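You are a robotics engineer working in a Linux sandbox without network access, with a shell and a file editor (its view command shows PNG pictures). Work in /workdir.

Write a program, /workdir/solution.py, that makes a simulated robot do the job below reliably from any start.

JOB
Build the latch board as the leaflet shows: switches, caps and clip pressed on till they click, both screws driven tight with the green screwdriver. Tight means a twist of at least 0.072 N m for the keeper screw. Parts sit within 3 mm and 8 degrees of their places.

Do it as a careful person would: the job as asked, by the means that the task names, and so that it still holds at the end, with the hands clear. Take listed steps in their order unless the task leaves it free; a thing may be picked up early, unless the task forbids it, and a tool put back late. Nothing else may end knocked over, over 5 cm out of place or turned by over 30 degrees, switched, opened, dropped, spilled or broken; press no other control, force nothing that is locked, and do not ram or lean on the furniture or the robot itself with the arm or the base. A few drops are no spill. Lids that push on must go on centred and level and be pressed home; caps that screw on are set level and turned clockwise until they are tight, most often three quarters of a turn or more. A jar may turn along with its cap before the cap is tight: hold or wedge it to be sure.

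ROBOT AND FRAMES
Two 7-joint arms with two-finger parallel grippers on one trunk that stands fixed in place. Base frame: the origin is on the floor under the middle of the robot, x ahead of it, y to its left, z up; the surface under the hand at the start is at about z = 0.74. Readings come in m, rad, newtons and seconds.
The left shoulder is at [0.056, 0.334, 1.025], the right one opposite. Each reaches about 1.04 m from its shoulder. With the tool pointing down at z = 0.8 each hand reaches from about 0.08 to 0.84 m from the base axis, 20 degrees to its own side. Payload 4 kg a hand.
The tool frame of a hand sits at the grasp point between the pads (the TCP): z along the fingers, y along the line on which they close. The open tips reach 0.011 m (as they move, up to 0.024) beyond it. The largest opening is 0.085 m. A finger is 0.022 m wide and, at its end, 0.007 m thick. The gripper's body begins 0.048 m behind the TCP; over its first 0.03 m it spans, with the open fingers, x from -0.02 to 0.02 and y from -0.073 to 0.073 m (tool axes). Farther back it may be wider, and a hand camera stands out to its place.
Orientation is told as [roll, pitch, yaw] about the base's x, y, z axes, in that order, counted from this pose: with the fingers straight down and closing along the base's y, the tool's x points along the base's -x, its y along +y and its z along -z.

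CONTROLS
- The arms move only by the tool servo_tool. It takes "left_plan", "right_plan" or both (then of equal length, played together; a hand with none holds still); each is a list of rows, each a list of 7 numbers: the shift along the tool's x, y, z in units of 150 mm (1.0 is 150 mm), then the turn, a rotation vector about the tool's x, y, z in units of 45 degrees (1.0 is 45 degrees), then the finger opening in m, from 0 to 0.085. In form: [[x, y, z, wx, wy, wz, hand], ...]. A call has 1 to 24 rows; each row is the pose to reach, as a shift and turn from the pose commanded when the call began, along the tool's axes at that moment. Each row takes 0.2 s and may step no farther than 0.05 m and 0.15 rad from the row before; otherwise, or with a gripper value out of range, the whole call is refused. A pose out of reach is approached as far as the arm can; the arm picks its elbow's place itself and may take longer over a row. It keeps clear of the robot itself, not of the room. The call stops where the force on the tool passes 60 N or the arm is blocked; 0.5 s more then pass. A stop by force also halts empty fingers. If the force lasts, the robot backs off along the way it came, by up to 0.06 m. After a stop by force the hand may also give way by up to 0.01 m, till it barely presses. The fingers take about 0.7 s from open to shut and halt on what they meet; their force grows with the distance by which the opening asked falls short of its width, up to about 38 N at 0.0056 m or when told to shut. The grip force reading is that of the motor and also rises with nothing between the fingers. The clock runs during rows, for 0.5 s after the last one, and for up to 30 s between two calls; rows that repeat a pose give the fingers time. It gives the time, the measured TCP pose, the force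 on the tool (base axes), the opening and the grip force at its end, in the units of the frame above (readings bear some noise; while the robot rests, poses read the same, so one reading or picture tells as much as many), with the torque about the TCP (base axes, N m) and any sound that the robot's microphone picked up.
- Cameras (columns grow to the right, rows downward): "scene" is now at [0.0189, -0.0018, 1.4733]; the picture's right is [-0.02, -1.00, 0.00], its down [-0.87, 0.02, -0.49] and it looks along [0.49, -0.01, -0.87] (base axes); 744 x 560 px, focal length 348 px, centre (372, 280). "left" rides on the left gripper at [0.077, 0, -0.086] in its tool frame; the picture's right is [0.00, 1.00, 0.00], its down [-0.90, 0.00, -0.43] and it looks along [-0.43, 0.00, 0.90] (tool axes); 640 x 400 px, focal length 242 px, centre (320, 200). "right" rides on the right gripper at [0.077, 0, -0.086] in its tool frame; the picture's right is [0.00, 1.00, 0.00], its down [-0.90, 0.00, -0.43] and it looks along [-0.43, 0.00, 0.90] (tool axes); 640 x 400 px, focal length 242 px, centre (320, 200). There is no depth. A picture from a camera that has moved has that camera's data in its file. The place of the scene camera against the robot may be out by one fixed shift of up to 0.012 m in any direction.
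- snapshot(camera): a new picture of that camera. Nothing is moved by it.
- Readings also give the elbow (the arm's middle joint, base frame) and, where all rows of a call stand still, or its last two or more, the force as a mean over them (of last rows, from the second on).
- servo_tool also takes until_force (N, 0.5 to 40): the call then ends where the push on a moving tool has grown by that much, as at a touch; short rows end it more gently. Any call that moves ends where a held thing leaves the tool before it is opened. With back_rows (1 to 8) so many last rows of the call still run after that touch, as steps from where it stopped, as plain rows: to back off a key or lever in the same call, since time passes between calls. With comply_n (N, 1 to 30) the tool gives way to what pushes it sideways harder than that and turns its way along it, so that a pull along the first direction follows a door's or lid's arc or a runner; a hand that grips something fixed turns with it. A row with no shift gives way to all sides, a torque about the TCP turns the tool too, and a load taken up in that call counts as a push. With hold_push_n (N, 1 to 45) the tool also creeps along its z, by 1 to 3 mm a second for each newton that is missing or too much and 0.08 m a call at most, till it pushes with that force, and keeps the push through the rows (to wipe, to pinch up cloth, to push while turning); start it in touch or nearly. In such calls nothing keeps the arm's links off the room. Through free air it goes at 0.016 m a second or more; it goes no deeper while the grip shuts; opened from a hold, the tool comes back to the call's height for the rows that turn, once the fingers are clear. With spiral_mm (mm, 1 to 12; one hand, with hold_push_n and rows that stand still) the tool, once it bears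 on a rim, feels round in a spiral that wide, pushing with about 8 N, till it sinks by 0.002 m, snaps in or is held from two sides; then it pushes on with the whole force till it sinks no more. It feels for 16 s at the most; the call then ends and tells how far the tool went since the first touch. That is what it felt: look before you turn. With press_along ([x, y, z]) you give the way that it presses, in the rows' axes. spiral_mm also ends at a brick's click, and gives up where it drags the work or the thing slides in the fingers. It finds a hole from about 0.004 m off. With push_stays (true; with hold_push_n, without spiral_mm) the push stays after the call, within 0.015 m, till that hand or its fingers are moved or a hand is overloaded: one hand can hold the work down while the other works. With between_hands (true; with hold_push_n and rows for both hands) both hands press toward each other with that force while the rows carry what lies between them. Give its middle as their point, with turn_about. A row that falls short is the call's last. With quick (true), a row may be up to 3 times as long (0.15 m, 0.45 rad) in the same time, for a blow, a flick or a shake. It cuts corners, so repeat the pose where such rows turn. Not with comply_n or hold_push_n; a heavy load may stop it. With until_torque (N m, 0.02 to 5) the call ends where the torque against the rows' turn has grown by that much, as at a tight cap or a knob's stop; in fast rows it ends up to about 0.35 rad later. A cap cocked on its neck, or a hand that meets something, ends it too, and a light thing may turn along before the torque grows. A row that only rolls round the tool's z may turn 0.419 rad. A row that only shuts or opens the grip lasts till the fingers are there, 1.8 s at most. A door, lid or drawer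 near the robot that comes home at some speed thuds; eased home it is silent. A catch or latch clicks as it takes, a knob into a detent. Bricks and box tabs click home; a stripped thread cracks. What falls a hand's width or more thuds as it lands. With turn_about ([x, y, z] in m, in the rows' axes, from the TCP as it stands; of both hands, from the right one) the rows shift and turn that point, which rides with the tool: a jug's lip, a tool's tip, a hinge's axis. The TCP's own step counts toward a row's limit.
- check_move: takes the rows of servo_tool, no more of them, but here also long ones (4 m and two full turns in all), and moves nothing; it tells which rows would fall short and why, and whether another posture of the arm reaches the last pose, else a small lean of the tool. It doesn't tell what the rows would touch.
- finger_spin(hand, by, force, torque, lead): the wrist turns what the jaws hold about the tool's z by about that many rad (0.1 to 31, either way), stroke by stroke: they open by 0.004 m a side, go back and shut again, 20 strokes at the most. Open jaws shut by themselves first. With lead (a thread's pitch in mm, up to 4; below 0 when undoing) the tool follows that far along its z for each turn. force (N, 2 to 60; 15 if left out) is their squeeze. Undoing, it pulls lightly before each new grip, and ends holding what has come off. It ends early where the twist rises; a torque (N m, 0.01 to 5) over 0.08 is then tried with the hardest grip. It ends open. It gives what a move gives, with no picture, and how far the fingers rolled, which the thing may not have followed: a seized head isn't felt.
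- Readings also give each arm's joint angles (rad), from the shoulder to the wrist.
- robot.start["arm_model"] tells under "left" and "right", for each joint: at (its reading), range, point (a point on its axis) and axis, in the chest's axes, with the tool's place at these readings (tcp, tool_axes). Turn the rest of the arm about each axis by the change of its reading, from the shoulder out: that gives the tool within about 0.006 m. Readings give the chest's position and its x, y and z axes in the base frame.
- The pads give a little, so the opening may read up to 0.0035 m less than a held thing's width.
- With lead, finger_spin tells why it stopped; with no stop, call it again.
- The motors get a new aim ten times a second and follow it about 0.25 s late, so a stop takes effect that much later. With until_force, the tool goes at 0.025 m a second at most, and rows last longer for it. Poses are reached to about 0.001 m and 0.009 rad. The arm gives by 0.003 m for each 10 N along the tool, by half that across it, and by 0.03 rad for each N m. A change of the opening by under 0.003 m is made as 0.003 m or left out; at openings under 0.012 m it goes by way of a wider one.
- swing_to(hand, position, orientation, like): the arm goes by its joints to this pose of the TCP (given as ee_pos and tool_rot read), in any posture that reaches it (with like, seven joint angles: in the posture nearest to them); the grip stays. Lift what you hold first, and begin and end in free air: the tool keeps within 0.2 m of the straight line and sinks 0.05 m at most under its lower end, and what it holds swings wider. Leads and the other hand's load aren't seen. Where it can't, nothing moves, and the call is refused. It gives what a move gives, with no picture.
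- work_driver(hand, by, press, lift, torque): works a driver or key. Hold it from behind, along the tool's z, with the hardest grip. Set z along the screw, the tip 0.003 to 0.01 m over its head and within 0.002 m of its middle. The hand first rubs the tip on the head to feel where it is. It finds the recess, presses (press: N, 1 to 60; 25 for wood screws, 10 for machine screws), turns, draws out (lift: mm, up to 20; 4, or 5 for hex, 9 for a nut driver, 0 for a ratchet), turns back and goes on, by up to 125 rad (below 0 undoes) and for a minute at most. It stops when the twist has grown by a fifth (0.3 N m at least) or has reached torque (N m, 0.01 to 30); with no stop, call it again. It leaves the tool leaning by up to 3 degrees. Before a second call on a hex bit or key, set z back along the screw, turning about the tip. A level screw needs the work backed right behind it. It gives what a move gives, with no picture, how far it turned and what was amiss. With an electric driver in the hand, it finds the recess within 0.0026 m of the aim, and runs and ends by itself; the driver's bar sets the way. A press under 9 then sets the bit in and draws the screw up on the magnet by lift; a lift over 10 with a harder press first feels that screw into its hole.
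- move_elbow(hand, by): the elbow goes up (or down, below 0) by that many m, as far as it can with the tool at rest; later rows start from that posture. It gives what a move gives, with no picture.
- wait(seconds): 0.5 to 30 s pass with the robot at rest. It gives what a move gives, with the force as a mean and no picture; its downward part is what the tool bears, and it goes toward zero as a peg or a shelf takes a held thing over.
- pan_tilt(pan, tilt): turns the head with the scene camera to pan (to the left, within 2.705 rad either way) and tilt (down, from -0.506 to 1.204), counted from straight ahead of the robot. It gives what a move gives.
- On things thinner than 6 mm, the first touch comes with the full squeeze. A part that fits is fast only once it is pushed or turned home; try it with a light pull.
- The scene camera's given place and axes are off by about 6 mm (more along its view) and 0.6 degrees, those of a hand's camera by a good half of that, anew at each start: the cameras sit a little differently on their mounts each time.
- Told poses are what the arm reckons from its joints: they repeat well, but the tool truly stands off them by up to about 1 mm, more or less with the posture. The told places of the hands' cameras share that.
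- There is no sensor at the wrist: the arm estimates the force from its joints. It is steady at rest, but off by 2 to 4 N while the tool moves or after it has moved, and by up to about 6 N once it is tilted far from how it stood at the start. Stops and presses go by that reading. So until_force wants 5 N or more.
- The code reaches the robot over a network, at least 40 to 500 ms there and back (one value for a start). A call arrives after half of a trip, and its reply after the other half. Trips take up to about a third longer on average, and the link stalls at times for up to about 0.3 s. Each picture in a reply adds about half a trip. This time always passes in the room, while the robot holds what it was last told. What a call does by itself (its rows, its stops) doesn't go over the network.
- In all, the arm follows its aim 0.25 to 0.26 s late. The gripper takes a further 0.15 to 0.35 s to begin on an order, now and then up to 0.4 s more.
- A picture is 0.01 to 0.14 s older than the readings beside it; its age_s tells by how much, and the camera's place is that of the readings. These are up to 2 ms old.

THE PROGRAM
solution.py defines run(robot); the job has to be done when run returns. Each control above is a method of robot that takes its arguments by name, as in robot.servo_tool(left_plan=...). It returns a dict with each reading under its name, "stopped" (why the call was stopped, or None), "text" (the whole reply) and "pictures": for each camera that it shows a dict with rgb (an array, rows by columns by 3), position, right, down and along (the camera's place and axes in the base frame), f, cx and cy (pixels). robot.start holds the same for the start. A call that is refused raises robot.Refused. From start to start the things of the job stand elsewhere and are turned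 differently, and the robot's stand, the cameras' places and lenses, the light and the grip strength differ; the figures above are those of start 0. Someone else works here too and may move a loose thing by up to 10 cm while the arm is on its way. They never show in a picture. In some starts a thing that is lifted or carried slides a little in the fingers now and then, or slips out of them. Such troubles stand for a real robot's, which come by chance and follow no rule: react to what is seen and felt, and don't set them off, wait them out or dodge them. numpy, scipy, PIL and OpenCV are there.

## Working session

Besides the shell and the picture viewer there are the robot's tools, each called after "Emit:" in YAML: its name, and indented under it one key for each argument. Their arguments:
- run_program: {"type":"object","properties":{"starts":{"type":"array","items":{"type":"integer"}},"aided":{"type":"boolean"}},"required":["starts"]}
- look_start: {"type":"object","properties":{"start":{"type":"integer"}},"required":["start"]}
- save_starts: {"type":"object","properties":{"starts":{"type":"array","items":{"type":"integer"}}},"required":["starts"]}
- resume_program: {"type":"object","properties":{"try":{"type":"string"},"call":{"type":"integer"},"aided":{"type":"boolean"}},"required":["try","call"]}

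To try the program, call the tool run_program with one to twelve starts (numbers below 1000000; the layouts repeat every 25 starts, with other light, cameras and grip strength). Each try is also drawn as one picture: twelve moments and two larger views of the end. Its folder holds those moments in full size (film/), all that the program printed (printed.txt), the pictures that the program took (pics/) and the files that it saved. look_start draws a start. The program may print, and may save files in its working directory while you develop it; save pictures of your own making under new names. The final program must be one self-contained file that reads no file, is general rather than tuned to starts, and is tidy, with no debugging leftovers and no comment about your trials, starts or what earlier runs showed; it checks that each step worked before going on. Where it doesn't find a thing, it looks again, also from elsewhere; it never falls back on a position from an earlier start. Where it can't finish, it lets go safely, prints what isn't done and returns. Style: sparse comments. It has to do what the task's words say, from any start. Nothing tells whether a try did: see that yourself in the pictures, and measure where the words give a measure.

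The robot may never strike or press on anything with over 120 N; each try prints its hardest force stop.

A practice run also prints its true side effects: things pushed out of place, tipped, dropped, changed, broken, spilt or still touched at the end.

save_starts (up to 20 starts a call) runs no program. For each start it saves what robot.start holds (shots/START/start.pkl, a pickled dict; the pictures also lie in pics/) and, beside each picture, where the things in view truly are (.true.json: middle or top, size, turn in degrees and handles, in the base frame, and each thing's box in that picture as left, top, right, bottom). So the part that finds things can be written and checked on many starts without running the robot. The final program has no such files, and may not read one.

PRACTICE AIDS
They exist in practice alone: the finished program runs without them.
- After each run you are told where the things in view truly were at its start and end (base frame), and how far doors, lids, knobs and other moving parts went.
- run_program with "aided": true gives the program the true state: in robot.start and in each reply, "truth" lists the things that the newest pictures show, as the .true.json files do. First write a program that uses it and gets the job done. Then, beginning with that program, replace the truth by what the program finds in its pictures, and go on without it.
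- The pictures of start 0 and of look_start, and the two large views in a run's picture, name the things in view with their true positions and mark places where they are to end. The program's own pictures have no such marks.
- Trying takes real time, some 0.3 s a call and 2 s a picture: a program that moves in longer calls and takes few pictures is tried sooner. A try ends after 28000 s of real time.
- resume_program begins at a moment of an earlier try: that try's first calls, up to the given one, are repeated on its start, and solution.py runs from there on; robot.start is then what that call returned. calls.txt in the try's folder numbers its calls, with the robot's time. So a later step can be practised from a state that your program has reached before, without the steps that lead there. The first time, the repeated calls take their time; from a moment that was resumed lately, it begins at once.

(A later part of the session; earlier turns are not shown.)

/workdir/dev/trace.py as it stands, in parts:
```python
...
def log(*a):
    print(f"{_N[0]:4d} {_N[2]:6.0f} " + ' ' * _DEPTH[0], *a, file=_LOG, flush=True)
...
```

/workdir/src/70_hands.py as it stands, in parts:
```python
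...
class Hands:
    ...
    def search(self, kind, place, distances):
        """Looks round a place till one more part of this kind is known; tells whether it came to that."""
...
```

Emit:
run_program:
  starts: [112,113,114,115,116,117,118,119,120,121,122,123]

```text
start 112: the program ran to its end; ended at 1457 s after 651 calls; force stops 0; side effects: none; picture: runs/047_start112/film.png
truly, at the start (base frame, m): cam lever middle [0.538, -0.118, 0.744], turned 157.0 degrees; cam lever middle [0.414, 0.042, 0.744], turned 46.0 degrees; latch slide middle [0.563, 0.066, 0.744], turned 93.0 degrees; return spring middle [0.62, -0.035, 0.745], turned -179.0 degrees; keeper bar middle [0.811, -0.226, 0.744], turned -82.0 degrees; black microswitch middle [0.586, 0.209, 0.745], turned 37.0 degrees; red microswitch middle [0.624, 0.106, 0.745], turned 160.0 degrees; grey microswitch middle [0.764, 0.107, 0.745], turned 92.0 degrees; push cap middle [0.592, -0.168, 0.745], turned -81.0 degrees; push cap middle [0.514, -0.24, 0.745], turned 35.0 degrees; push cap middle [0.704, 0.128, 0.745], turned 105.0 degrees; wire clip middle [0.488, 0.199, 0.747], turned -177.0 degrees; keeper screw middle [0.482, -0.072, 0.743], turned -142.0 degrees; two keycap middle [0.595, 0.334, 0.746], turned -87.0 degrees; zero keycap middle [0.653, 0.334, 0.746], turned -89.0 degrees; start keycap middle [0.595, 0.392, 0.746], turned -94.0 degrees
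truly, at the end (base frame, m): cam lever middle [0.698, -0.031, 0.754], turned -93.0 degrees; cam lever middle [0.698, -0.091, 0.754], turned -91.0 degrees; latch slide middle [0.655, -0.079, 0.754], turned -90.0 degrees; keeper bar middle [0.724, -0.079, 0.765], turned 90.0 degrees; seven keycap middle [0.595, 0.45, 0.746], turned -101.0 degrees; start keycap middle [0.595, 0.392, 0.746], turned -94.0 degrees; green screwdriver middle [0.583, -0.299, 0.755], turned 79.0 degrees; two keycap middle [0.595, 0.334, 0.746], turned -87.0 degrees; four keycap middle [0.653, 0.45, 0.746], turned -80.0 degrees; nine keycap middle [0.653, 0.392, 0.746], turned -96.0 degrees; zero keycap middle [0.653, 0.334, 0.746], turned -89.0 degrees; screw rest middle [0.641, -0.292, 0.749], turned -95.0 degrees; stop keycap middle [0.711, 0.45, 0.746], turned -82.0 degrees; one keycap middle [0.711, 0.392, 0.746], turned -98.0 degrees; six keycap middle [0.711, 0.334, 0.746], turned -91.0 degrees
trouble: the fingers did not close on the cap as they should

start 113: the program ran to its end; ended at 1567 s after 715 calls; force stops 0; side effects: none; picture: runs/047_start113/film.png
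truly, at the start (base frame, m): cam lever middle [0.607, 0.128, 0.744], turned -176.0 degrees; cam lever middle [0.5, 0.108, 0.744], turned -1.0 degrees; latch slide middle [0.733, 0.094, 0.744], turned 90.0 degrees; return spring middle [0.753, -0.336, 0.745], turned -174.0 degrees; keeper bar middle [0.756, -0.084, 0.744], turned 115.0 degrees; black microswitch middle [0.528, 0.048, 0.745], turned 59.0 degrees; red microswitch middle [0.791, 0.062, 0.745], turned 140.0 degrees; grey microswitch middle [0.668, 0.251, 0.745], turned 143.0 degrees; push cap middle [0.485, 0.015, 0.745], turned -123.0 degrees; push cap middle [0.576, -0.215, 0.745], turned 49.0 degrees; push cap middle [0.522, -0.061, 0.745], turned -103.0 degrees; push cap middle [0.459, -0.061, 0.745], turned -103.0 degrees; wire clip middle [0.535, -0.02, 0.747], turned 85.0 degrees; keeper screw middle [0.475, -0.14, 0.743], turned 132.0 degrees; green screwdriver middle [0.465, -0.29, 0.755], turned 60.0 degrees; screw rest middle [0.605, -0.295, 0.749], turned -90.0 degrees
truly, at the end (base frame, m): cam lever middle [0.648, -0.031, 0.754], turned -91.0 degrees; cam lever middle [0.647, -0.091, 0.754], turned -90.0 degrees; latch slide middle [0.604, -0.079, 0.754], turned -90.0 degrees; return spring middle [0.613, -0.163, 0.755], turned -90.0 degrees; keeper bar middle [0.673, -0.079, 0.765], turned 90.0 degrees; black microswitch middle [0.672, -0.026, 0.755], turned -90.0 degrees; red microswitch middle [0.672, -0.084, 0.755], turned -90.0 degrees; grey microswitch middle [0.671, -0.142, 0.755], turned -90.0 degrees; push cap middle [0.613, -0.035, 0.765], turned 62.0 degrees; push cap middle [0.643, -0.104, 0.765], turned -72.0 degrees; push cap middle [0.643, -0.044, 0.765], turned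 -152.0 degrees; push cap middle [0.613, -0.115, 0.765], turned -68.0 degrees; wire clip middle [0.643, -0.152, 0.759], turned -90.0 degrees; keeper screw middle [0.674, 0.014, 0.763], turned 72.0 degrees; green screwdriver middle [0.464, -0.289, 0.755], turned 61.0 degrees; seven keycap middle [0.545, 0.45, 0.746], turned -101.0 degrees
trouble: the screwdriver slid off the screw

start 114: the program ran to its end; ended at 1337 s after 666 calls; force stops 0; side effects: none; picture: runs/047_start114/film.png
truly, at the start (base frame, m): cam lever middle [0.494, 0.074, 0.744], turned -157.0 degrees; cam lever middle [0.568, -0.072, 0.744], turned -23.0 degrees; latch slide middle [0.444, -0.097, 0.744], turned 149.0 degrees; return spring middle [0.59, -0.141, 0.745], turned -156.0 degrees; keeper bar middle [0.739, -0.34, 0.744], turned -76.0 degrees; black microswitch middle [0.448, -0.005, 0.745], turned -66.0 degrees; red microswitch middle [0.584, 0.109, 0.745], turned -140.0 degrees; grey microswitch middle [0.623, 0.226, 0.745], turned 112.0 degrees; push cap middle [0.543, 0.05, 0.745], turned -151.0 degrees; push cap middle [0.762, 0.168, 0.745], turned 64.0 degrees; push cap middle [0.85, 0.14, 0.745], turned -5.0 degrees; push cap middle [0.83, -0.076, 0.745], turned -175.0 degrees; wire clip middle [0.716, 0.1, 0.747], turned 54.0 degrees; keeper screw middle [0.806, -0.187, 0.744], turned -149.0 degrees; keeper screw middle [0.588, -0.235, 0.743], turned 112.0 degrees; two keycap middle [0.595, 0.334, 0.746], turned -87.0 degrees
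truly, at the end (base frame, m): cam lever middle [0.698, -0.091, 0.754], turned -91.0 degrees; cam lever middle [0.698, -0.031, 0.754], turned -92.0 degrees; latch slide middle [0.655, -0.08, 0.754], turned -90.0 degrees; keeper bar middle [0.724, -0.08, 0.765], turned 90.0 degrees; red microswitch middle [0.722, -0.083, 0.755], turned -90.0 degrees; grey microswitch middle [0.722, -0.141, 0.755], turned -90.0 degrees; wire clip middle [0.694, -0.151, 0.759], turned 90.0 degrees; green screwdriver middle [0.517, -0.283, 0.755], turned 78.0 degrees; seven keycap middle [0.595, 0.45, 0.746], turned -101.0 degrees; start keycap middle [0.595, 0.392, 0.746], turned -94.0 degrees; two keycap middle [0.595, 0.334, 0.746], turned -87.0 degrees; four keycap middle [0.653, 0.45, 0.746], turned -80.0 degrees; nine keycap middle [0.653, 0.392, 0.746], turned -96.0 degrees; zero keycap middle [0.653, 0.334, 0.746], turned -89.0 degrees; screw rest middle [0.646, -0.294, 0.749], turned -92.0 degrees; stop keycap middle [0.711, 0.45, 0.746], turned -82.0 degrees

start 115: the program ran to its end; ended at 1609 s after 650 calls; force stops 0; side effects: none; picture: runs/047_start115/film.png
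truly, at the start (base frame, m): cam lever middle [0.528, -0.092, 0.744], turned 177.0 degrees; cam lever middle [0.55, 0.082, 0.744], turned 45.0 degrees; latch slide middle [0.441, 0.136, 0.744], turned 131.0 degrees; return spring middle [0.526, -0.023, 0.745], turned 111.0 degrees; keeper bar middle [0.774, -0.156, 0.744], turned -105.0 degrees; black microswitch middle [0.656, 0.16, 0.745], turned -3.0 degrees; red microswitch middle [0.73, 0.094, 0.745], turned -57.0 degrees; grey microswitch middle [0.429, -0.06, 0.745], turned 178.0 degrees; push cap middle [0.495, 0.235, 0.745], turned -32.0 degrees; push cap middle [0.738, 0.048, 0.745], turned 12.0 degrees; push cap middle [0.563, -0.236, 0.745], turned -178.0 degrees; push cap middle [0.551, 0.156, 0.745], turned 165.0 degrees; wire clip middle [0.534, -0.19, 0.747], turned -20.0 degrees; keeper screw middle [0.488, -0.103, 0.743], turned 77.0 degrees; keeper screw middle [0.698, -0.247, 0.743], turned -107.0 degrees; green screwdriver middle [0.514, -0.34, 0.755], turned 91.0 degrees
truly, at the end (base frame, m): cam lever middle [0.647, -0.031, 0.754], turned -91.0 degrees; cam lever middle [0.646, -0.091, 0.754], turned -89.0 degrees; latch slide middle [0.604, -0.08, 0.754], turned -91.0 degrees; return spring middle [0.613, -0.164, 0.755], turned 90.0 degrees; keeper bar middle [0.673, -0.079, 0.765], turned -91.0 degrees; black microswitch middle [0.672, -0.026, 0.755], turned -90.0 degrees; red microswitch middle [0.672, -0.084, 0.755], turned -90.0 degrees; grey microswitch middle [0.672, -0.142, 0.755], turned -90.0 degrees; push cap middle [0.613, -0.115, 0.765], turned -124.0 degrees; push cap middle [0.643, -0.044, 0.765], turned -65.0 degrees; push cap middle [0.643, -0.104, 0.765], turned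 -29.0 degrees; push cap middle [0.613, -0.035, 0.765], turned -32.0 degrees; wire clip middle [0.643, -0.152, 0.759], turned -90.0 degrees; keeper screw middle [0.674, 0.014, 0.763], turned 51.0 degrees; green screwdriver middle [0.515, -0.34, 0.755], turned 90.0 degrees; seven keycap middle [0.545, 0.45, 0.746], turned -101.0 degrees
trouble: the screwdriver slipped out
trouble: the screwdriver slipped out
trouble: the screwdriver slipped out

start 116: the program ran to its end; ended at 1855 s after 736 calls; force stops 0; side effects: none; picture: runs/047_start116/film.png
truly, at the start (base frame, m): cam lever middle [0.456, -0.044, 0.744], turned 168.0 degrees; cam lever middle [0.768, 0.05, 0.744], turned -175.0 degrees; latch slide middle [0.581, 0.222, 0.744], turned 62.0 degrees; return spring middle [0.784, -0.232, 0.745], turned 23.0 degrees; keeper bar middle [0.758, -0.148, 0.744], turned -98.0 degrees; black microswitch middle [0.494, 0.273, 0.745], turned 129.0 degrees; red microswitch middle [0.541, -0.013, 0.745], turned -13.0 degrees; grey microswitch middle [0.78, 0.185, 0.745], turned -65.0 degrees; push cap middle [0.528, -0.144, 0.745], turned -22.0 degrees; push cap middle [0.574, 0.335, 0.745], turned -109.0 degrees; push cap middle [0.48, 0.207, 0.745], turned 149.0 degrees; push cap middle [0.431, 0.142, 0.745], turned -48.0 degrees; wire clip middle [0.762, 0.139, 0.747], turned 171.0 degrees; keeper screw middle [0.755, -0.326, 0.743], turned -179.0 degrees; keeper screw middle [0.513, -0.053, 0.743], turned 120.0 degrees; green screwdriver middle [0.473, -0.213, 0.755], turned 84.0 degrees
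truly, at the end (base frame, m): cam lever middle [0.647, -0.042, 0.754], turned -89.0 degrees; cam lever middle [0.647, 0.019, 0.754], turned -90.0 degrees; latch slide middle [0.604, -0.031, 0.754], turned -90.0 degrees; keeper bar middle [0.674, -0.031, 0.765], turned -90.0 degrees; black microswitch middle [0.672, 0.024, 0.755], turned -90.0 degrees; red microswitch middle [0.672, -0.034, 0.755], turned -91.0 degrees; grey microswitch middle [0.671, -0.092, 0.755], turned -91.0 degrees; push cap middle [0.643, 0.006, 0.765], turned 155.0 degrees; push cap middle [0.613, -0.065, 0.765], turned 97.0 degrees; push cap middle [0.613, 0.015, 0.765], turned 24.0 degrees; push cap middle [0.643, -0.054, 0.765], turned 108.0 degrees; wire clip middle [0.643, -0.102, 0.759], turned -91.0 degrees; keeper screw middle [0.674, 0.064, 0.763], turned 77.0 degrees; start keycap middle [0.545, 0.442, 0.746], turned -94.0 degrees; seven keycap middle [0.545, 0.5, 0.746], turned -101.0 degrees; two keycap middle [0.545, 0.384, 0.746], turned -87.0 degrees
trouble: the cap slid in the fingers
trouble: the screw did not find the bar's hole
trouble: the screw slipped out
trouble: the screwdriver slipped out
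trouble: the screwdriver slipped out
trouble: the screwdriver slipped out

start 117: the program ran to its end; ended at 3164 s after 1253 calls; force stops 0; side effects: none; picture: runs/047_start117/film.png
truly, at the start (base frame, m): cam lever middle [0.752, 0.132, 0.744], turned -89.0 degrees; cam lever middle [0.723, 0.355, 0.744], turned -94.0 degrees; latch slide middle [0.363, 0.265, 0.744], turned 72.0 degrees; return spring middle [0.738, -0.259, 0.745], turned 134.0 degrees; keeper bar middle [0.764, -0.025, 0.744], turned -76.0 degrees; black microswitch middle [0.605, 0.2, 0.745], turned -12.0 degrees; red microswitch middle [0.531, 0.235, 0.745], turned -141.0 degrees; grey microswitch middle [0.479, 0.169, 0.745], turned 0.0 degrees; push cap middle [0.713, 0.273, 0.745], turned -91.0 degrees; push cap middle [0.792, 0.283, 0.745], turned 135.0 degrees; push cap middle [0.799, 0.115, 0.745], turned -11.0 degrees; push cap middle [0.546, -0.213, 0.745], turned 169.0 degrees; wire clip middle [0.724, -0.176, 0.747], turned 58.0 degrees; keeper screw middle [0.773, -0.118, 0.743], turned 177.0 degrees; keeper screw middle [0.494, 0.113, 0.743], turned -106.0 degrees; screw rest middle [0.605, -0.195, 0.749], turned -90.0 degrees
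truly, at the end (base frame, m): cam lever middle [0.647, 0.068, 0.754], turned -90.0 degrees; cam lever middle [0.647, 0.008, 0.754], turned -90.0 degrees; latch slide middle [0.604, 0.02, 0.754], turned -90.0 degrees; return spring middle [0.613, -0.064, 0.755], turned 90.0 degrees; keeper bar middle [0.672, 0.019, 0.765], turned -90.0 degrees; black microswitch middle [0.672, 0.074, 0.755], turned -90.0 degrees; red microswitch middle [0.672, 0.016, 0.755], turned -90.0 degrees; grey microswitch middle [0.672, -0.042, 0.755], turned -90.0 degrees; push cap middle [0.613, 0.065, 0.765], turned -134.0 degrees; push cap middle [0.613, -0.015, 0.765], turned 46.0 degrees; push cap middle [0.643, 0.056, 0.765], turned -65.0 degrees; push cap middle [0.643, -0.004, 0.765], turned 13.0 degrees; wire clip middle [0.643, -0.052, 0.759], turned -91.0 degrees; keeper screw middle [0.673, -0.074, 0.768], turned -45.0 degrees; keeper screw middle [0.673, 0.114, 0.768], turned 76.0 degrees; two keycap middle [0.545, 0.434, 0.746], turned -87.0 degrees
trouble: the screw was not on its seat
trouble: the fingers missed the screw
trouble: no screw was found
trouble: the fingers missed the screw
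trouble: no screw was found
trouble: the fingers missed the screw
trouble: no screw was found
trouble: the screw lies where no grasp reaches it
trouble: the fingers missed the screw
trouble: the fingers missed the screw
trouble: no screw was found
not done: seat the screw, find the screwdriver, drive a screw tight, drive a screw tight, put the screwdriver back, see that the board lies flat, see that the spring is still in its pocket

start 118: the program ran to its end; ended at 1407 s after 641 calls; force stops 0; side effects: none; picture: runs/047_start118/film.png
truly, at the start (base frame, m): cam lever middle [0.263, 0.022, 0.744], turned 61.0 degrees; cam lever middle [0.629, 0.119, 0.744], turned -39.0 degrees; latch slide middle [0.386, -0.059, 0.744], turned 102.0 degrees; return spring middle [0.732, -0.14, 0.745], turned -58.0 degrees; keeper bar middle [0.72, -0.284, 0.744], turned 79.0 degrees; black microswitch middle [0.582, 0.054, 0.745], turned 122.0 degrees; red microswitch middle [0.473, 0.171, 0.745], turned -152.0 degrees; grey microswitch middle [0.467, -0.06, 0.745], turned -58.0 degrees; push cap middle [0.713, 0.167, 0.745], turned 161.0 degrees; push cap middle [0.375, -0.154, 0.745], turned -102.0 degrees; push cap middle [0.502, -0.223, 0.745], turned 44.0 degrees; wire clip middle [0.456, -0.139, 0.747], turned -158.0 degrees; keeper screw middle [0.608, -0.408, 0.743], turned -138.0 degrees; keeper screw middle [0.649, -0.349, 0.743], turned 138.0 degrees; screw rest middle [0.555, -0.345, 0.749], turned -90.0 degrees; green screwdriver middle [0.405, -0.341, 0.755], turned 74.0 degrees
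truly, at the end (base frame, m): cam lever middle [0.597, -0.141, 0.754], turned -91.0 degrees; cam lever middle [0.597, -0.081, 0.754], turned -91.0 degrees; latch slide middle [0.554, -0.13, 0.754], turned -90.0 degrees; return spring middle [0.563, -0.214, 0.755], turned -90.0 degrees; keeper bar middle [0.623, -0.129, 0.765], turned 89.0 degrees; black microswitch middle [0.622, -0.076, 0.755], turned -90.0 degrees; red microswitch middle [0.622, -0.134, 0.755], turned -91.0 degrees; grey microswitch middle [0.622, -0.192, 0.755], turned -90.0 degrees; push cap middle [0.563, -0.164, 0.765], turned -140.0 degrees; push cap middle [0.593, -0.094, 0.765], turned -174.0 degrees; push cap middle [0.563, -0.084, 0.765], turned 54.0 degrees; push cap middle [0.593, -0.154, 0.765], turned 105.0 degrees; wire clip middle [0.593, -0.202, 0.759], turned 90.0 degrees; keeper screw middle [0.624, -0.036, 0.763], turned 97.0 degrees; green screwdriver middle [0.407, -0.342, 0.755], turned 74.0 degrees; seven keycap middle [0.495, 0.4, 0.746], turned -101.0 degrees

start 119: the program ran to its end; ended at 1615 s after 763 calls; force stops 0; side effects: none; picture: runs/047_start119/film.png
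truly, at the start (base frame, m): cam lever middle [0.506, -0.037, 0.744], turned 14.0 degrees; cam lever middle [0.704, 0.157, 0.744], turned 127.0 degrees; latch slide middle [0.812, 0.238, 0.744], turned 142.0 degrees; return spring middle [0.622, -0.321, 0.745], turned 33.0 degrees; keeper bar middle [0.826, -0.155, 0.744], turned 83.0 degrees; black microswitch middle [0.802, 0.046, 0.745], turned -148.0 degrees; red microswitch middle [0.666, 0.096, 0.745], turned -88.0 degrees; grey microswitch middle [0.461, 0.219, 0.745], turned 42.0 degrees; push cap middle [0.546, 0.096, 0.745], turned 10.0 degrees; push cap middle [0.571, 0.032, 0.745], turned 156.0 degrees; push cap middle [0.77, 0.127, 0.745], turned -28.0 degrees; push cap middle [0.582, 0.138, 0.745], turned 6.0 degrees; wire clip middle [0.703, -0.287, 0.747], turned 65.0 degrees; keeper screw middle [0.794, -0.361, 0.743], turned -45.0 degrees; keeper screw middle [0.599, -0.252, 0.743], turned -10.0 degrees; green screwdriver middle [0.451, -0.238, 0.755], turned 108.0 degrees
truly, at the end (base frame, m): cam lever middle [0.698, -0.031, 0.754], turned -94.0 degrees; cam lever middle [0.697, -0.091, 0.754], turned -89.0 degrees; latch slide middle [0.654, -0.08, 0.754], turned -90.0 degrees; return spring middle [0.662, -0.163, 0.755], turned 90.0 degrees; keeper bar middle [0.723, -0.08, 0.765], turned 90.0 degrees; black microswitch middle [0.722, -0.026, 0.755], turned -91.0 degrees; red microswitch middle [0.722, -0.084, 0.755], turned -90.0 degrees; grey microswitch middle [0.721, -0.142, 0.755], turned -90.0 degrees; push cap middle [0.663, -0.034, 0.765], turned 143.0 degrees; push cap middle [0.693, -0.043, 0.765], turned 97.0 degrees; push cap middle [0.693, -0.103, 0.765], turned -11.0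 degrees; push cap middle [0.663, -0.114, 0.765], turned -125.0 degrees; wire clip middle [0.693, -0.151, 0.759], turned 90.0 degrees; keeper screw middle [0.723, -0.174, 0.763], turned -164.0 degrees; green screwdriver middle [0.451, -0.239, 0.748], turned 108.0 degrees; seven keycap middle [0.595, 0.45, 0.746], turned -101.0 degrees
trouble: the red switch slipped out
trouble: the red switch slipped out
trouble: the red switch slipped out
trouble: the fingers did not close on the spring as they should
trouble: the screwdriver slid off the screw
trouble: the screwdriver slipped out

start 120: the program ran to its end; ended at 1211 s after 604 calls; force stops 0; side effects: none; picture: runs/047_start120/film.png
truly, at the start (base frame, m): cam lever middle [0.545, 0.08, 0.744], turned -36.0 degrees; cam lever middle [0.597, 0.248, 0.744], turned 12.0 degrees; latch slide middle [0.489, 0.262, 0.744], turned 77.0 degrees; return spring middle [0.613, -0.196, 0.745], turned -72.0 degrees; keeper bar middle [0.786, -0.039, 0.744], turned -95.0 degrees; black microswitch middle [0.613, 0.187, 0.745], turned -159.0 degrees; red microswitch middle [0.652, 0.366, 0.745], turned 76.0 degrees; grey microswitch middle [0.746, 0.187, 0.745], turned -87.0 degrees; push cap middle [0.674, 0.181, 0.745], turned -48.0 degrees; push cap middle [0.795, 0.14, 0.745], turned 167.0 degrees; push cap middle [0.559, -0.059, 0.745], turned -37.0 degrees; push cap middle [0.826, -0.087, 0.745], turned -144.0 degrees; wire clip middle [0.701, 0.262, 0.747], turned 34.0 degrees; keeper screw middle [0.765, -0.159, 0.743], turned 150.0 degrees; keeper screw middle [0.575, 0.025, 0.743], turned 110.0 degrees; green screwdriver middle [0.442, -0.1, 0.755], turned 96.0 degrees
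truly, at the end (base frame, m): cam lever middle [0.696, 0.069, 0.754], turned -90.0 degrees; cam lever middle [0.697, 0.009, 0.754], turned -91.0 degrees; latch slide middle [0.653, 0.02, 0.754], turned -90.0 degrees; return spring middle [0.662, -0.064, 0.755], turned -90.0 degrees; keeper bar middle [0.723, 0.021, 0.765], turned -90.0 degrees; black microswitch middle [0.721, 0.074, 0.755], turned -89.0 degrees; red microswitch middle [0.722, 0.016, 0.755], turned -90.0 degrees; grey microswitch middle [0.722, -0.042, 0.755], turned -90.0 degrees; push cap middle [0.693, 0.056, 0.765], turned -53.0 degrees; push cap middle [0.663, 0.065, 0.765], turned 88.0 degrees; push cap middle [0.693, -0.004, 0.765], turned -19.0 degrees; push cap middle [0.663, -0.015, 0.765], turned 169.0 degrees; wire clip middle [0.693, -0.052, 0.759], turned 90.0 degrees; keeper screw middle [0.722, 0.114, 0.763], turned 74.0 degrees; two keycap middle [0.595, 0.434, 0.746], turned -87.0 degrees; start keycap middle [0.595, 0.492, 0.746], turned -94.0 degrees

start 121: the program ran to its end; ended at 1516 s after 726 calls; force stops 0; side effects: none; picture: runs/047_start121/film.png
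truly, at the start (base frame, m): cam lever middle [0.543, 0.29, 0.744], turned 20.0 degrees; cam lever middle [0.543, 0.116, 0.744], turned 3.0 degrees; latch slide middle [0.429, 0.012, 0.744], turned 172.0 degrees; return spring middle [0.711, -0.242, 0.745], turned -105.0 degrees; keeper bar middle [0.677, -0.293, 0.744], turned 109.0 degrees; black microswitch middle [0.767, 0.039, 0.745], turned 112.0 degrees; red microswitch middle [0.808, 0.264, 0.745], turned 129.0 degrees; grey microswitch middle [0.653, 0.172, 0.745], turned 172.0 degrees; push cap middle [0.74, -0.127, 0.745], turned -20.0 degrees; push cap middle [0.716, 0.208, 0.745], turned -47.0 degrees; push cap middle [0.536, -0.074, 0.745], turned -49.0 degrees; push cap middle [0.744, -0.094, 0.745], turned -98.0 degrees; wire clip middle [0.513, -0.147, 0.747], turned -141.0 degrees; keeper screw middle [0.462, 0.082, 0.743], turned -168.0 degrees; keeper screw middle [0.527, 0.075, 0.743], turned 11.0 degrees; two keycap middle [0.545, 0.384, 0.746], turned -87.0 degrees
truly, at the end (base frame, m): cam lever middle [0.647, -0.042, 0.754], turned -90.0 degrees; cam lever middle [0.647, 0.018, 0.754], turned -91.0 degrees; latch slide middle [0.604, -0.031, 0.754], turned -90.0 degrees; return spring middle [0.613, -0.114, 0.755], turned 90.0 degrees; keeper bar middle [0.673, -0.03, 0.765], turned 90.0 degrees; black microswitch middle [0.672, 0.024, 0.755], turned -90.0 degrees; red microswitch middle [0.672, -0.034, 0.755], turned -90.0 degrees; grey microswitch middle [0.672, -0.092, 0.755], turned -90.0 degrees; push cap middle [0.643, -0.054, 0.765], turned -132.0 degrees; push cap middle [0.613, -0.065, 0.765], turned -84.0 degrees; push cap middle [0.644, 0.006, 0.765], turned 142.0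 degrees; push cap middle [0.614, 0.015, 0.765], turned -15.0 degrees; wire clip middle [0.643, -0.102, 0.759], turned 91.0 degrees; keeper screw middle [0.674, 0.064, 0.763], turned 10.0 degrees; start keycap middle [0.545, 0.442, 0.746], turned -94.0 degrees; seven keycap middle [0.545, 0.5, 0.746], turned -101.0 degrees
trouble: the red switch slipped out
trouble: the cap slipped out

start 122: the program ran to its end; ended at 2000 s after 786 calls; force stops 0; side effects: none; picture: runs/047_start122/film.png
truly, at the start (base frame, m): cam lever middle [0.517, 0.236, 0.744], turned 54.0 degrees; cam lever middle [0.403, -0.042, 0.744], turned 68.0 degrees; latch slide middle [0.768, 0.056, 0.744], turned -67.0 degrees; return spring middle [0.731, -0.072, 0.745], turned -153.0 degrees; keeper bar middle [0.554, -0.158, 0.744], turned 88.0 degrees; black microswitch middle [0.495, 0.038, 0.745], turned 98.0 degrees; red microswitch middle [0.718, 0.27, 0.745], turned -24.0 degrees; grey microswitch middle [0.787, -0.072, 0.745], turned -155.0 degrees; push cap middle [0.635, 0.181, 0.745], turned 176.0 degrees; push cap middle [0.447, -0.001, 0.745], turned 139.0 degrees; push cap middle [0.333, -0.001, 0.745], turned -119.0 degrees; push cap middle [0.653, 0.128, 0.745], turned -167.0 degrees; wire clip middle [0.593, 0.265, 0.747], turned 60.0 degrees; keeper screw middle [0.791, -0.183, 0.743], turned -84.0 degrees; keeper screw middle [0.671, -0.275, 0.743], turned 78.0 degrees; two keycap middle [0.545, 0.334, 0.746], turned -87.0 degrees
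truly, at the end (base frame, m): cam lever middle [0.647, -0.091, 0.754], turned -92.0 degrees; cam lever middle [0.648, -0.031, 0.754], turned -92.0 degrees; latch slide middle [0.604, -0.079, 0.754], turned -90.0 degrees; return spring middle [0.612, -0.163, 0.755], turned -90.0 degrees; keeper bar middle [0.673, -0.08, 0.765], turned -90.0 degrees; black microswitch middle [0.672, -0.026, 0.755], turned -90.0 degrees; red microswitch middle [0.672, -0.084, 0.755], turned -90.0 degrees; grey microswitch middle [0.671, -0.142, 0.755], turned -91.0 degrees; push cap middle [0.643, -0.104, 0.765], turned -134.0 degrees; push cap middle [0.613, -0.114, 0.765], turned -162.0 degrees; push cap middle [0.613, -0.034, 0.765], turned 70.0 degrees; push cap middle [0.643, -0.044, 0.765], turned -51.0 degrees; wire clip middle [0.643, -0.152, 0.759], turned -90.0 degrees; keeper screw middle [0.674, 0.014, 0.763], turned 53.0 degrees; seven keycap middle [0.545, 0.45, 0.746], turned -101.0 degrees; start keycap middle [0.545, 0.392, 0.746], turned -94.0 degrees
trouble: the cam lever slid in the fingers
trouble: the cam lever slid in the fingers
trouble: the cap slipped out
trouble: the clip slipped out

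start 123: the program ran to its end; ended at 1358 s after 611 calls; force stops 0; side effects: none; picture: runs/047_start123/film.png
truly, at the start (base frame, m): cam lever middle [0.736, 0.174, 0.744], turned 75.0 degrees; cam lever middle [0.551, 0.161, 0.744], turned 91.0 degrees; latch slide middle [0.573, 0.275, 0.744], turned -135.0 degrees; return spring middle [0.537, -0.06, 0.745], turned -39.0 degrees; keeper bar middle [0.649, -0.325, 0.744], turned -88.0 degrees; black microswitch middle [0.486, 0.063, 0.745], turned -105.0 degrees; red microswitch middle [0.654, 0.151, 0.745], turned 92.0 degrees; grey microswitch middle [0.427, -0.029, 0.745], turned 139.0 degrees; push cap middle [0.416, 0.272, 0.745], turned 179.0 degrees; push cap middle [0.749, 0.122, 0.745], turned -3.0 degrees; push cap middle [0.773, -0.006, 0.745], turned 172.0 degrees; push cap middle [0.456, 0.172, 0.745], turned 157.0 degrees; wire clip middle [0.517, -0.142, 0.747], turned 167.0 degrees; keeper screw middle [0.524, -0.001, 0.743], turned 60.0 degrees; keeper screw middle [0.734, -0.232, 0.743], turned -5.0 degrees; green screwdriver middle [0.442, -0.192, 0.755], turned 105.0 degrees
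truly, at the end (base frame, m): cam lever middle [0.646, -0.04, 0.754], turned -87.0 degrees; cam lever middle [0.646, 0.02, 0.754], turned -88.0 degrees; latch slide middle [0.604, -0.029, 0.754], turned -90.0 degrees; return spring middle [0.613, -0.113, 0.755], turned -91.0 degrees; keeper bar middle [0.672, -0.03, 0.765], turned -90.0 degrees; black microswitch middle [0.672, 0.025, 0.755], turned -90.0 degrees; red microswitch middle [0.671, -0.033, 0.755], turned -90.0 degrees; grey microswitch middle [0.671, -0.091, 0.755], turned -90.0 degrees; push cap middle [0.613, -0.064, 0.765], turned -127.0 degrees; push cap middle [0.643, -0.053, 0.765], turned -50.0 degrees; push cap middle [0.643, 0.007, 0.765], turned 110.0 degrees; push cap middle [0.613, 0.016, 0.765], turned -18.0 degrees; wire clip middle [0.643, -0.101, 0.759], turned 91.0 degrees; keeper screw middle [0.673, 0.065, 0.763], turned 79.0 degrees; start keycap middle [0.545, 0.442, 0.746], turned -94.0 degrees; seven keycap middle [0.545, 0.5, 0.746], turned -101.0 degrees
```

```bash
cd /workdir && cat > /tmp/sum.py <<'E'
import sys,re,glob
for run in sorted(glob.glob(f'runs/{sys.argv[1]}*')):
    t=open(run+'/log.txt').read(); L=t.split('\n')
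    print(run[5:], 'snaps',t.count('heard: snap'),'pops',t.count('heard: pop'),'thuds',t.count('thud'),'settle',t.count('settle_board'),'drags',len(re.findall(r' drag ',t)),
      'sound',re.findall(r'= sound (\S+)',t),'bed',re.findall(r'= bed (\S+)',t))
    out=[]
    for i,l in enumerate(L):
        if re.search(r'= drive',l) or '!! drive' in l:
            j=max(k for k in range(i) if re.search(r' drive  <',L[k])); seg='\n'.join(L[j:i])
            s=re.findall(r'= sunk (\S+)',seg); tw=re.findall(r'= twirl (\w)',seg)
            out.append(f"{'!' if '!!' in l else ''}{''.join(tw)} {float(s[-1])*1000 if s else 0:.1f}")
    print('     ',' | '.join(out), ' low:',[m for m in re.findall(r'found ([\d.]+) d',t) if float(m)<0.45][:8])
E
python /tmp/sum.py 047
```

```text
047_start112 snaps 8 pops 0 thuds 0 settle 1 drags 0 sound ['-0.000471', '-0.000865'] bed ['-0.00117', '-0.000722']
      FFFFFFFFTTT 8.1 | FFFFFFFFTTT 7.5  low: []
047_start113 snaps 8 pops 0 thuds 0 settle 1 drags 0 sound ['6.92e-05', '-0.000457'] bed ['-0.00086', '-0.000463']
      !FFFFFF 8.1 | FFTTT 8.9 | FFFFFTFFFTTT 7.1  low: []
047_start114 snaps 8 pops 0 thuds 0 settle 1 drags 0 sound ['-0.000592', '-0.000341'] bed ['-0.000722', '-0.000437']
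      FFFFFTFFTFFTTT 8.3 | FFFFFFFFFTTT 8.7  low: []
047_start115 snaps 8 pops 0 thuds 0 settle 1 drags 0 sound ['-0.000722', '-9.96e-05'] bed ['-0.000671', '-0.000622']
      ! 0.0 | ! 0.0 | FFFFFFFFTTT 9.1 | FFFTFFTFFFTTT 8.2  low: []
047_start116 snaps 8 pops 0 thuds 0 settle 1 drags 1 sound ['-0.000366', '-0.000798'] bed ['-0.000932', '-0.000465']
      ! 0.0 | ! 0.0 | FFFFFFFFTTT 9.6 | FFFFFFFFTTT 8.4  low: []
047_start117 snaps 8 pops 0 thuds 0 settle 0 drags 2 sound ['-0.000765', '0.00355'] bed ['-0.000887']
        low: []
047_start118 snaps 8 pops 0 thuds 0 settle 1 drags 0 sound ['-0.000182', '-0.00056'] bed ['-0.000529', '-0.000709']
      FFFFFFFFTTT 9.4 | FFFFFFFFTTT 7.2  low: []
047_start119 snaps 8 pops 0 thuds 0 settle 1 drags 0 sound ['0.000855', '-0.000423'] bed ['-0.000817', '-0.000987']
      FFFFFFFFTTT 9.1 | !FFFFFFF 9.0 | FTTT 7.9  low: []
047_start120 snaps 8 pops 0 thuds 0 settle 1 drags 0 sound ['6.49e-05', '-0.000126'] bed ['-0.000673', '-0.00103']
      FFFFFFFFTTT 9.7 | FFFFFFFFTTT 8.7  low: []
047_start121 snaps 8 pops 0 thuds 0 settle 1 drags 0 sound ['-0.000709', '-0.000607'] bed ['-0.00101', '-0.000503']
      FFFFFFFFTTT 9.0 | FFFFFFFFTTT 7.0  low: []
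047_start122 snaps 8 pops 0 thuds 0 settle 1 drags 0 sound ['-3.54e-05', '-0.000338'] bed ['-0.00059', '-0.000332']
      FFFFFFFFTTT 10.0 | FFFFFFFFTTT 10.0  low: []
047_start123 snaps 8 pops 0 thuds 0 settle 1 drags 0 sound ['-0.000538', '-0.000576'] bed ['-0.00116', '-0.000698']
      FFFFFFFFTTT 8.9 | FFFFFFFFTTT 7.2  low: []
```

```bash
cd /workdir && awk '/install  <screw/{f=1} f' runs/047_start117/log.txt | cut -c1-190 | head -110
```

```text
 295    647  install  <screw -94,30>
 295    647   align_bar  <keeper bar 0,30>
 295    647    inspect  [672.9  20.3 761.1] 0.19 ()
 297    652    = inspect pic297
 297    652    = measure_board (pic297) found 0.592 d[-0.   0.5 -0.3] r[ 0. -0.  0.]
 297    652    = find_bar pic297 [1.4 0.3 0.5][-0.5 -0.1 -0. ] 0.79
 297    652   take  screw ..
 297    652    = find (<screw r0 [493.8 112.4] yaw135 s0.91> <screw r0 [ 771.6 -117.7] yaw-80 s0.89>)
 297    652    = plan <T L w8/20 lean6 roll0 st0.9 ->-1 g[-6.5  0.  22.4]>
 300    660    = approach <screw r0 [493.5 112.8] yaw131 s0.88>
 300    660    pick  <screw r0 [493.5 112.8] yaw131 s0.88> <T L w8/20 lean6 roll0 st1.0 ->-1 g[-6.5  0.  22.4]>
 302    666     . l 5 {'until_force': 6} [483.3 125.5 765. ] F [1.1 1.5 2.4] Mz-0.19 w20.3 stopped in row 5 (left hand): FORCE
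 304    670   = take <T L w8/20 lean6 roll0 st1.0 ->-1 g[-6.5  0.  22.4]>
 304    670   insert  L <screw -94,30> [673.  114.9 773.8][  0.1  -0.  -90. ]
 306    676    = measure_hold pic306 ok True d[-0.1  0.3  0.1] r[0.  0.2 0.4]
 306    676    = measure_board (pic306) found 0.519 d[ 0.1 -0.7  0.4] r[-0.  0. -0.]
 306    676    thread_bar  L <screw -94,30> pic306 [673.4 134.1 788.4][ 80.5 -80.2  61.1]
 308    680     . l 5 {'until_force': 5} [673.9 133.3 792.9] F [-0.3  1.7  0.9] Mz0.14 w8.8 
 309    682    = thread_bar [673.4 134.1 788.4][ 80.5 -80.2  61.1]
 310    684    . l 5 {'until_force': 6} [672.6 133.9 787.7] F [1.2 0.3 4. ] Mz-0.22 w8.8 
 311    688    . l 3 {'hold_push_n': 5, 'spiral_mm': 3} [671.6 134.3 787.7] F [1.3 0.8 2. ] Mz-0.30 w8.8 the left tool went since the first touch: [-0.0011, 0.0002, -0.0001] | stopped in row
 313    692   inspect  [673.1 114.2 774.2] 0.17
 315    696   = inspect pic315
 315    696   = measure_board (pic315) found 0.725 d[-1.5  0.5 -0.3] r[ 0.  -0.   0.2]
 315    696   sound  <screw -94,30>
 319    708     . l 8 {'until_force': 6} [671.9 115.  801.6] F [0.5 0.6 2.5] Mz0.09 w0.0 stopped in row 7 (left hand): FORCE
 319    708    = touch -0.000765
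 320    710   = sound -0.000765
 320    710  install  <screw 94,30>
 320    710   align_bar  <keeper bar 0,30>
 320    710    inspect  [671.9  20.7 760.9] 0.19 ()
 322    714    = inspect pic322
 322    714    = measure_board (pic322) found 0.662 d[ 0.5 -0.5 -0.4] r[ 0.   0.  -0.1]
 322    714    = find_bar pic322 [0.4 0.3 0.8][-1.9 -0.2 -0.1] 0.75
 322    714   take  screw ..
 322    714    = find (<screw r0 [ 771.6 -117.7] yaw-80 s0.89>)
 322    714    = plan <T L w8/20 lean49 roll0 st0.7 ->0 g[-8.  0. 22.]>
 324    720    = approach <screw r0 [ 772.9 -119.2] yaw-80 s0.81>
 324    720    pick  <screw r0 [ 772.9 -119.2] yaw-80 s0.81> <T L w8/20 lean49 roll0 st0.7 ->0 g[-8.  0. 22.]>
 326    726     . l 6 {'until_force': 6} [ 772.3 -115.8  763.8] F [0.2 0.9 1.5] Mz0.03 w19.6 stopped in row 6 (left hand): FORCE
 328    730    lay_down  L [493.   99.1 744.3][ 100.6   27.  -117.8] 0
 330    736     . l 6 {'until_force': 6} [500.3 103.7 764.4] F [-0.2 -0.3  2.5] Mz-0.16 w8.8 stopped in row 6 (left hand): FORCE
 333    741    = find (<screw r0 [498.1 102. ] yaw-150 s0.81>)
 333    741    = plan <T R w8/20 lean1 roll0 st0.3 ->-1 g[-6.5  0.  20.9]>
 336    750    = approach <screw r0 [500.1 103.3] yaw-154 s0.95>
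 336    750    pick  <screw r0 [500.1 103.3] yaw-154 s0.95> <T R w8/20 lean1 roll0 st0.2 ->-1 g[-6.5  0.  20.9]>
 338    756     . r 6 {'until_force': 6} [486.3  96.4 764.7] F [ 0.8 -0.6  2.8] Mz-0.01 w19.9 stopped in row 6 (right hand): FORCE
 340    759   = take <T R w8/20 lean1 roll0 st0.2 ->-1 g[-6.5  0.  20.9]>
 340    759   insert  R <screw 94,30> [672.4 -73.8 773.4][ 0.   0.1 90.1]
 342    764    = measure_hold pic342 ok True d[0.7 0.3 0.1] r[-0.   0.3 -0.7]
 342    764    = measure_board (pic342) found 0.616 d[ 1.   0.5 -0.1] r[-0.  -0.  -0.2]
 342    764    thread_bar  R <screw 94,30> pic342 [673.2 -92.9 785.4][-77.2 -76.1 -63.7]
 344    769     . r 5 {'until_force': 5} [673.1 -94.2 790.7] F [ 2.9 -1.5  0.5] Mz0.50 w8.8 
 345    771    = thread_bar [673.2 -92.9 785.4][-77.2 -76.1 -63.7]
 346    773    . r 5 {'until_force': 6} [673.8 -92.8 786.4] F [ 5.  -1.5  2.7] Mz0.74 w8.8 stopped in row 5 (right hand): FORCE
 347    783    . r 3 {'hold_push_n': 5, 'spiral_mm': 3} [673.5 -92.4 786.2] F [ 5.  -3.1  2.7] Mz0.91 w8.8 the right tool went since the first touch: [-0.0002, 0.0005, -0.0001] | stopped in 
 349    786   inspect  [673.3 -73.3 773.2] 0.17
 351    791   = inspect pic351
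 351    791   = measure_board (pic351) found 0.696 d[ 0.3 -0.2  0.5] r[0.  0.  0.3]
 351    791   sound  <screw 94,30>
 355    802     . r 8 {'until_force': 6} [673.1 -73.2 805.7] F [0.3 0.9 1.1] Mz-0.10 w0.0 stopped in row 4 (right hand): FORCE
 355    802    = touch 0.00355
 356    803   = sound 0.00355
 356    803   retrieve  screw [673.3 -73.3 773.2]
 356    803    search  screw [673.3 -73.3 773.2] (0.26 0.2)
 356    803     inspect  [673.3 -73.3 773.2] 0.26 ()
 358    806     = inspect pic358
 358    806     inspect  [673.3 -73.3 773.2] 0.2 (pic358)
 362    818     = inspect pic362
 362    818    = search False
 362    818    fish  screw [673.3 -73.3 773.2] ()
 362    818     inspect  [673.3 -73.3 773.2] 0.22 () 0.5
 365    829     = inspect pic365
 365    829     inspect  [673.3 -73.3 773.2] 0.22 (pic365) 0.5
 368    838     = inspect pic368
 368    838     inspect  [673.3 -73.3 773.2] 0.22 (pic365 pic368) 0.5
 370    843     = inspect pic370
 370    843     inspect  [673.3 -73.3 773.2] 0.22 (pic365 pic368 pic370) 0.5
 372    848     = inspect pic372
 372    848     = measure_board (pic365 pic368 pic370 pic372) found 0.599 d[0.3 0.4 0.4] r[-0.   0.   0.1]
 372    848     = hull NONE
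 372    848    = fish False
 372    848   = retrieve False
 372    848  !! install Trouble the screw was not on its seat
 372    848  recover  the screw was not on its seat
 372    848  install  <screw 94,30>
 372    848   align_bar  <keeper bar 0,30>
 372    848    inspect  [673.7  21.  761.2] 0.19 ()
 374    851    = inspect pic374
 374    851    = measure_board (pic374) found 0.671 d[-0.5 -0.4 -0.3] r[-0.  -0.   0.1]
 374    851    = find_bar pic374 [2.7 0.3 0.6][-0.5  0.  -0.1] 0.81
 374    851   take  screw ..
 374    851     search  screw [ 838.5 -238.5  740. ] (0.171 0.171)
 374    851      inspect  [ 838.5 -238.5  740. ] 0.171 ()
 376    856      = inspect pic376
 376    856      inspect  [ 838.5 -238.5  740. ] 0.171 (pic376)
 378    860      = inspect pic378
 378    860     = search False
 378    860     search  screw [ 865.5 -517.5  740. ] (0.171 0.171)
 378    860      inspect  [ 865.5 -517.5  740. ] 0.171 ()
 380    864      = inspect pic380
 380    864      inspect  [ 865.5 -517.5  740. ] 0.171 (pic380)
 383    873      = inspect pic383
 383    873     = search False
 383    873     search  screw [ 606.7 -196.2  740. ] (0.171 0.171)
 383    873      inspect  [ 606.7 -196.2  740. ] 0.171 ()
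 385    886      = inspect pic385
 385    886      inspect  [ 606.7 -196.2  740. ] 0.171 (pic385)
 389    899      = inspect pic389
 389    899     = search False
```

```bash
cd /workdir && ls runs/047_start119/film | head -20; python - <<'E'
import cv2,glob,numpy as np
im=cv2.imread('runs/047_start119/film.png'); print(im.shape)
E
tail -42 runs/047_start119/log.txt | cut -c1-170
```

```text
00_0s.png
01_46s.png
02_101s.png
03_146s.png
04_231s.png
05_379s.png
06_582s.png
07_758s.png
08_934s.png
09_1097s.png
10_1353s.png
11_1615s.png
(1000, 1280, 3)
 731   1559   = retrieve True
 731   1559  return_driver 
 731   1559   = find (<screwdriver r0 [467.6 -21.6] yaw29 s0.71>)
 731   1559   lose  <screwdriver r0 [467.6 -21.6] yaw29 s0.71>
 731   1559    search  screwdriver [467.6 -21.6 752.5] (0.26 0.2 0.26)
 731   1559     inspect  [467.6 -21.6 752.5] 0.26 ()
 733   1562     = inspect pic733
 733   1562    = search True
 733   1562   = find (<screwdriver r0 [470.5 -22.1] yaw28 s0.89>)
 733   1562   take  screwdriver ([ 453.1 -244.7  752.9][ -3.8   2.7 107.7])
 733   1562    = find (<screwdriver r0 [470.5 -22.1] yaw28 s0.89>)
 733   1562    = plan <T R w25/37 lean9 roll0 st0.0 ->-1 g[ 0.   0.  13.2]>
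 735   1567    = approach <screwdriver r0 [470.7 -21.4] yaw28 s0.82>
 735   1567    pick  <screwdriver r0 [470.7 -21.4] yaw28 s0.82> <T R w25/37 lean9 roll0 st0.0 ->-1 g[ 0.   0.  13.2]>
 737   1572     . r 6 {'until_force': 6} [461.2 -25.9 764.1] F [0.9 1.  2.3] Mz0.15 w36.8 stopped in row 6 (right hand): FORCE
 739   1575   = take <T R w25/37 lean9 roll0 st0.0 ->-1 g[ 0.   0.  13.2]>
 739   1575   lay_down  R [ 453.1 -244.7  752.9][ -3.8   2.7 107.7] 0
 741   1580    . r 6 {'until_force': 6} [ 454.8 -248.9  766. ] F [-0.2  0.9  1.6] Mz0.14 w27.2 stopped in row 6 (right hand): FORCE
 744   1584   = find (<screwdriver r0 [ 451.2 -238.7] yaw108 s0.82>)
 744   1584   lose  <screwdriver r0 [ 451.2 -238.7] yaw108 s0.82>
 744   1584    search  screwdriver [ 451.2 -238.7  752.5] (0.26 0.2 0.26)
 744   1584     inspect  [ 451.2 -238.7  752.5] 0.26 ()
 746   1587     = inspect pic746
 746   1587    = search True
 746   1587   = find (<screwdriver r0 [ 452.6 -239.8] yaw107 s0.90>)
 746   1587  settle_board 
 746   1587   inspect  [694.5 -79.7 750. ] 0.2
 748   1591   = inspect pic748
 748   1591   inspect  [694.5 -79.7 750. ] 0.2 (pic748)
 750   1595   = inspect pic750
 750   1595   = riding None
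 750   1595   = measure_board (pic748 pic750) found 0.697 d[-0.2 -0.3  0.1] r[ 0.  -0.  -0.1]
 750   1595  install  <spring 84,-30>
 750   1595   inspect  [ 662.6 -163.9  754.4] 0.17
 752   1598   = inspect pic752
 752   1598   = measure_board (pic752) found 0.742 d[0.2 0.1 0.4] r[-0. -0.  0.]
 752   1598   bed  <spring 84,-30>
 756   1609     . r 8 {'until_force': 6} [ 663.1 -164.1  782.9] F [0.  0.2 0.6] Mz-0.16 w0.0 stopped in row 7 (right hand): FORCE
 756   1609    = touch -0.000987
 757   1610   = bed -0.000987
 757   1610  finish 
 759   1615  end
```

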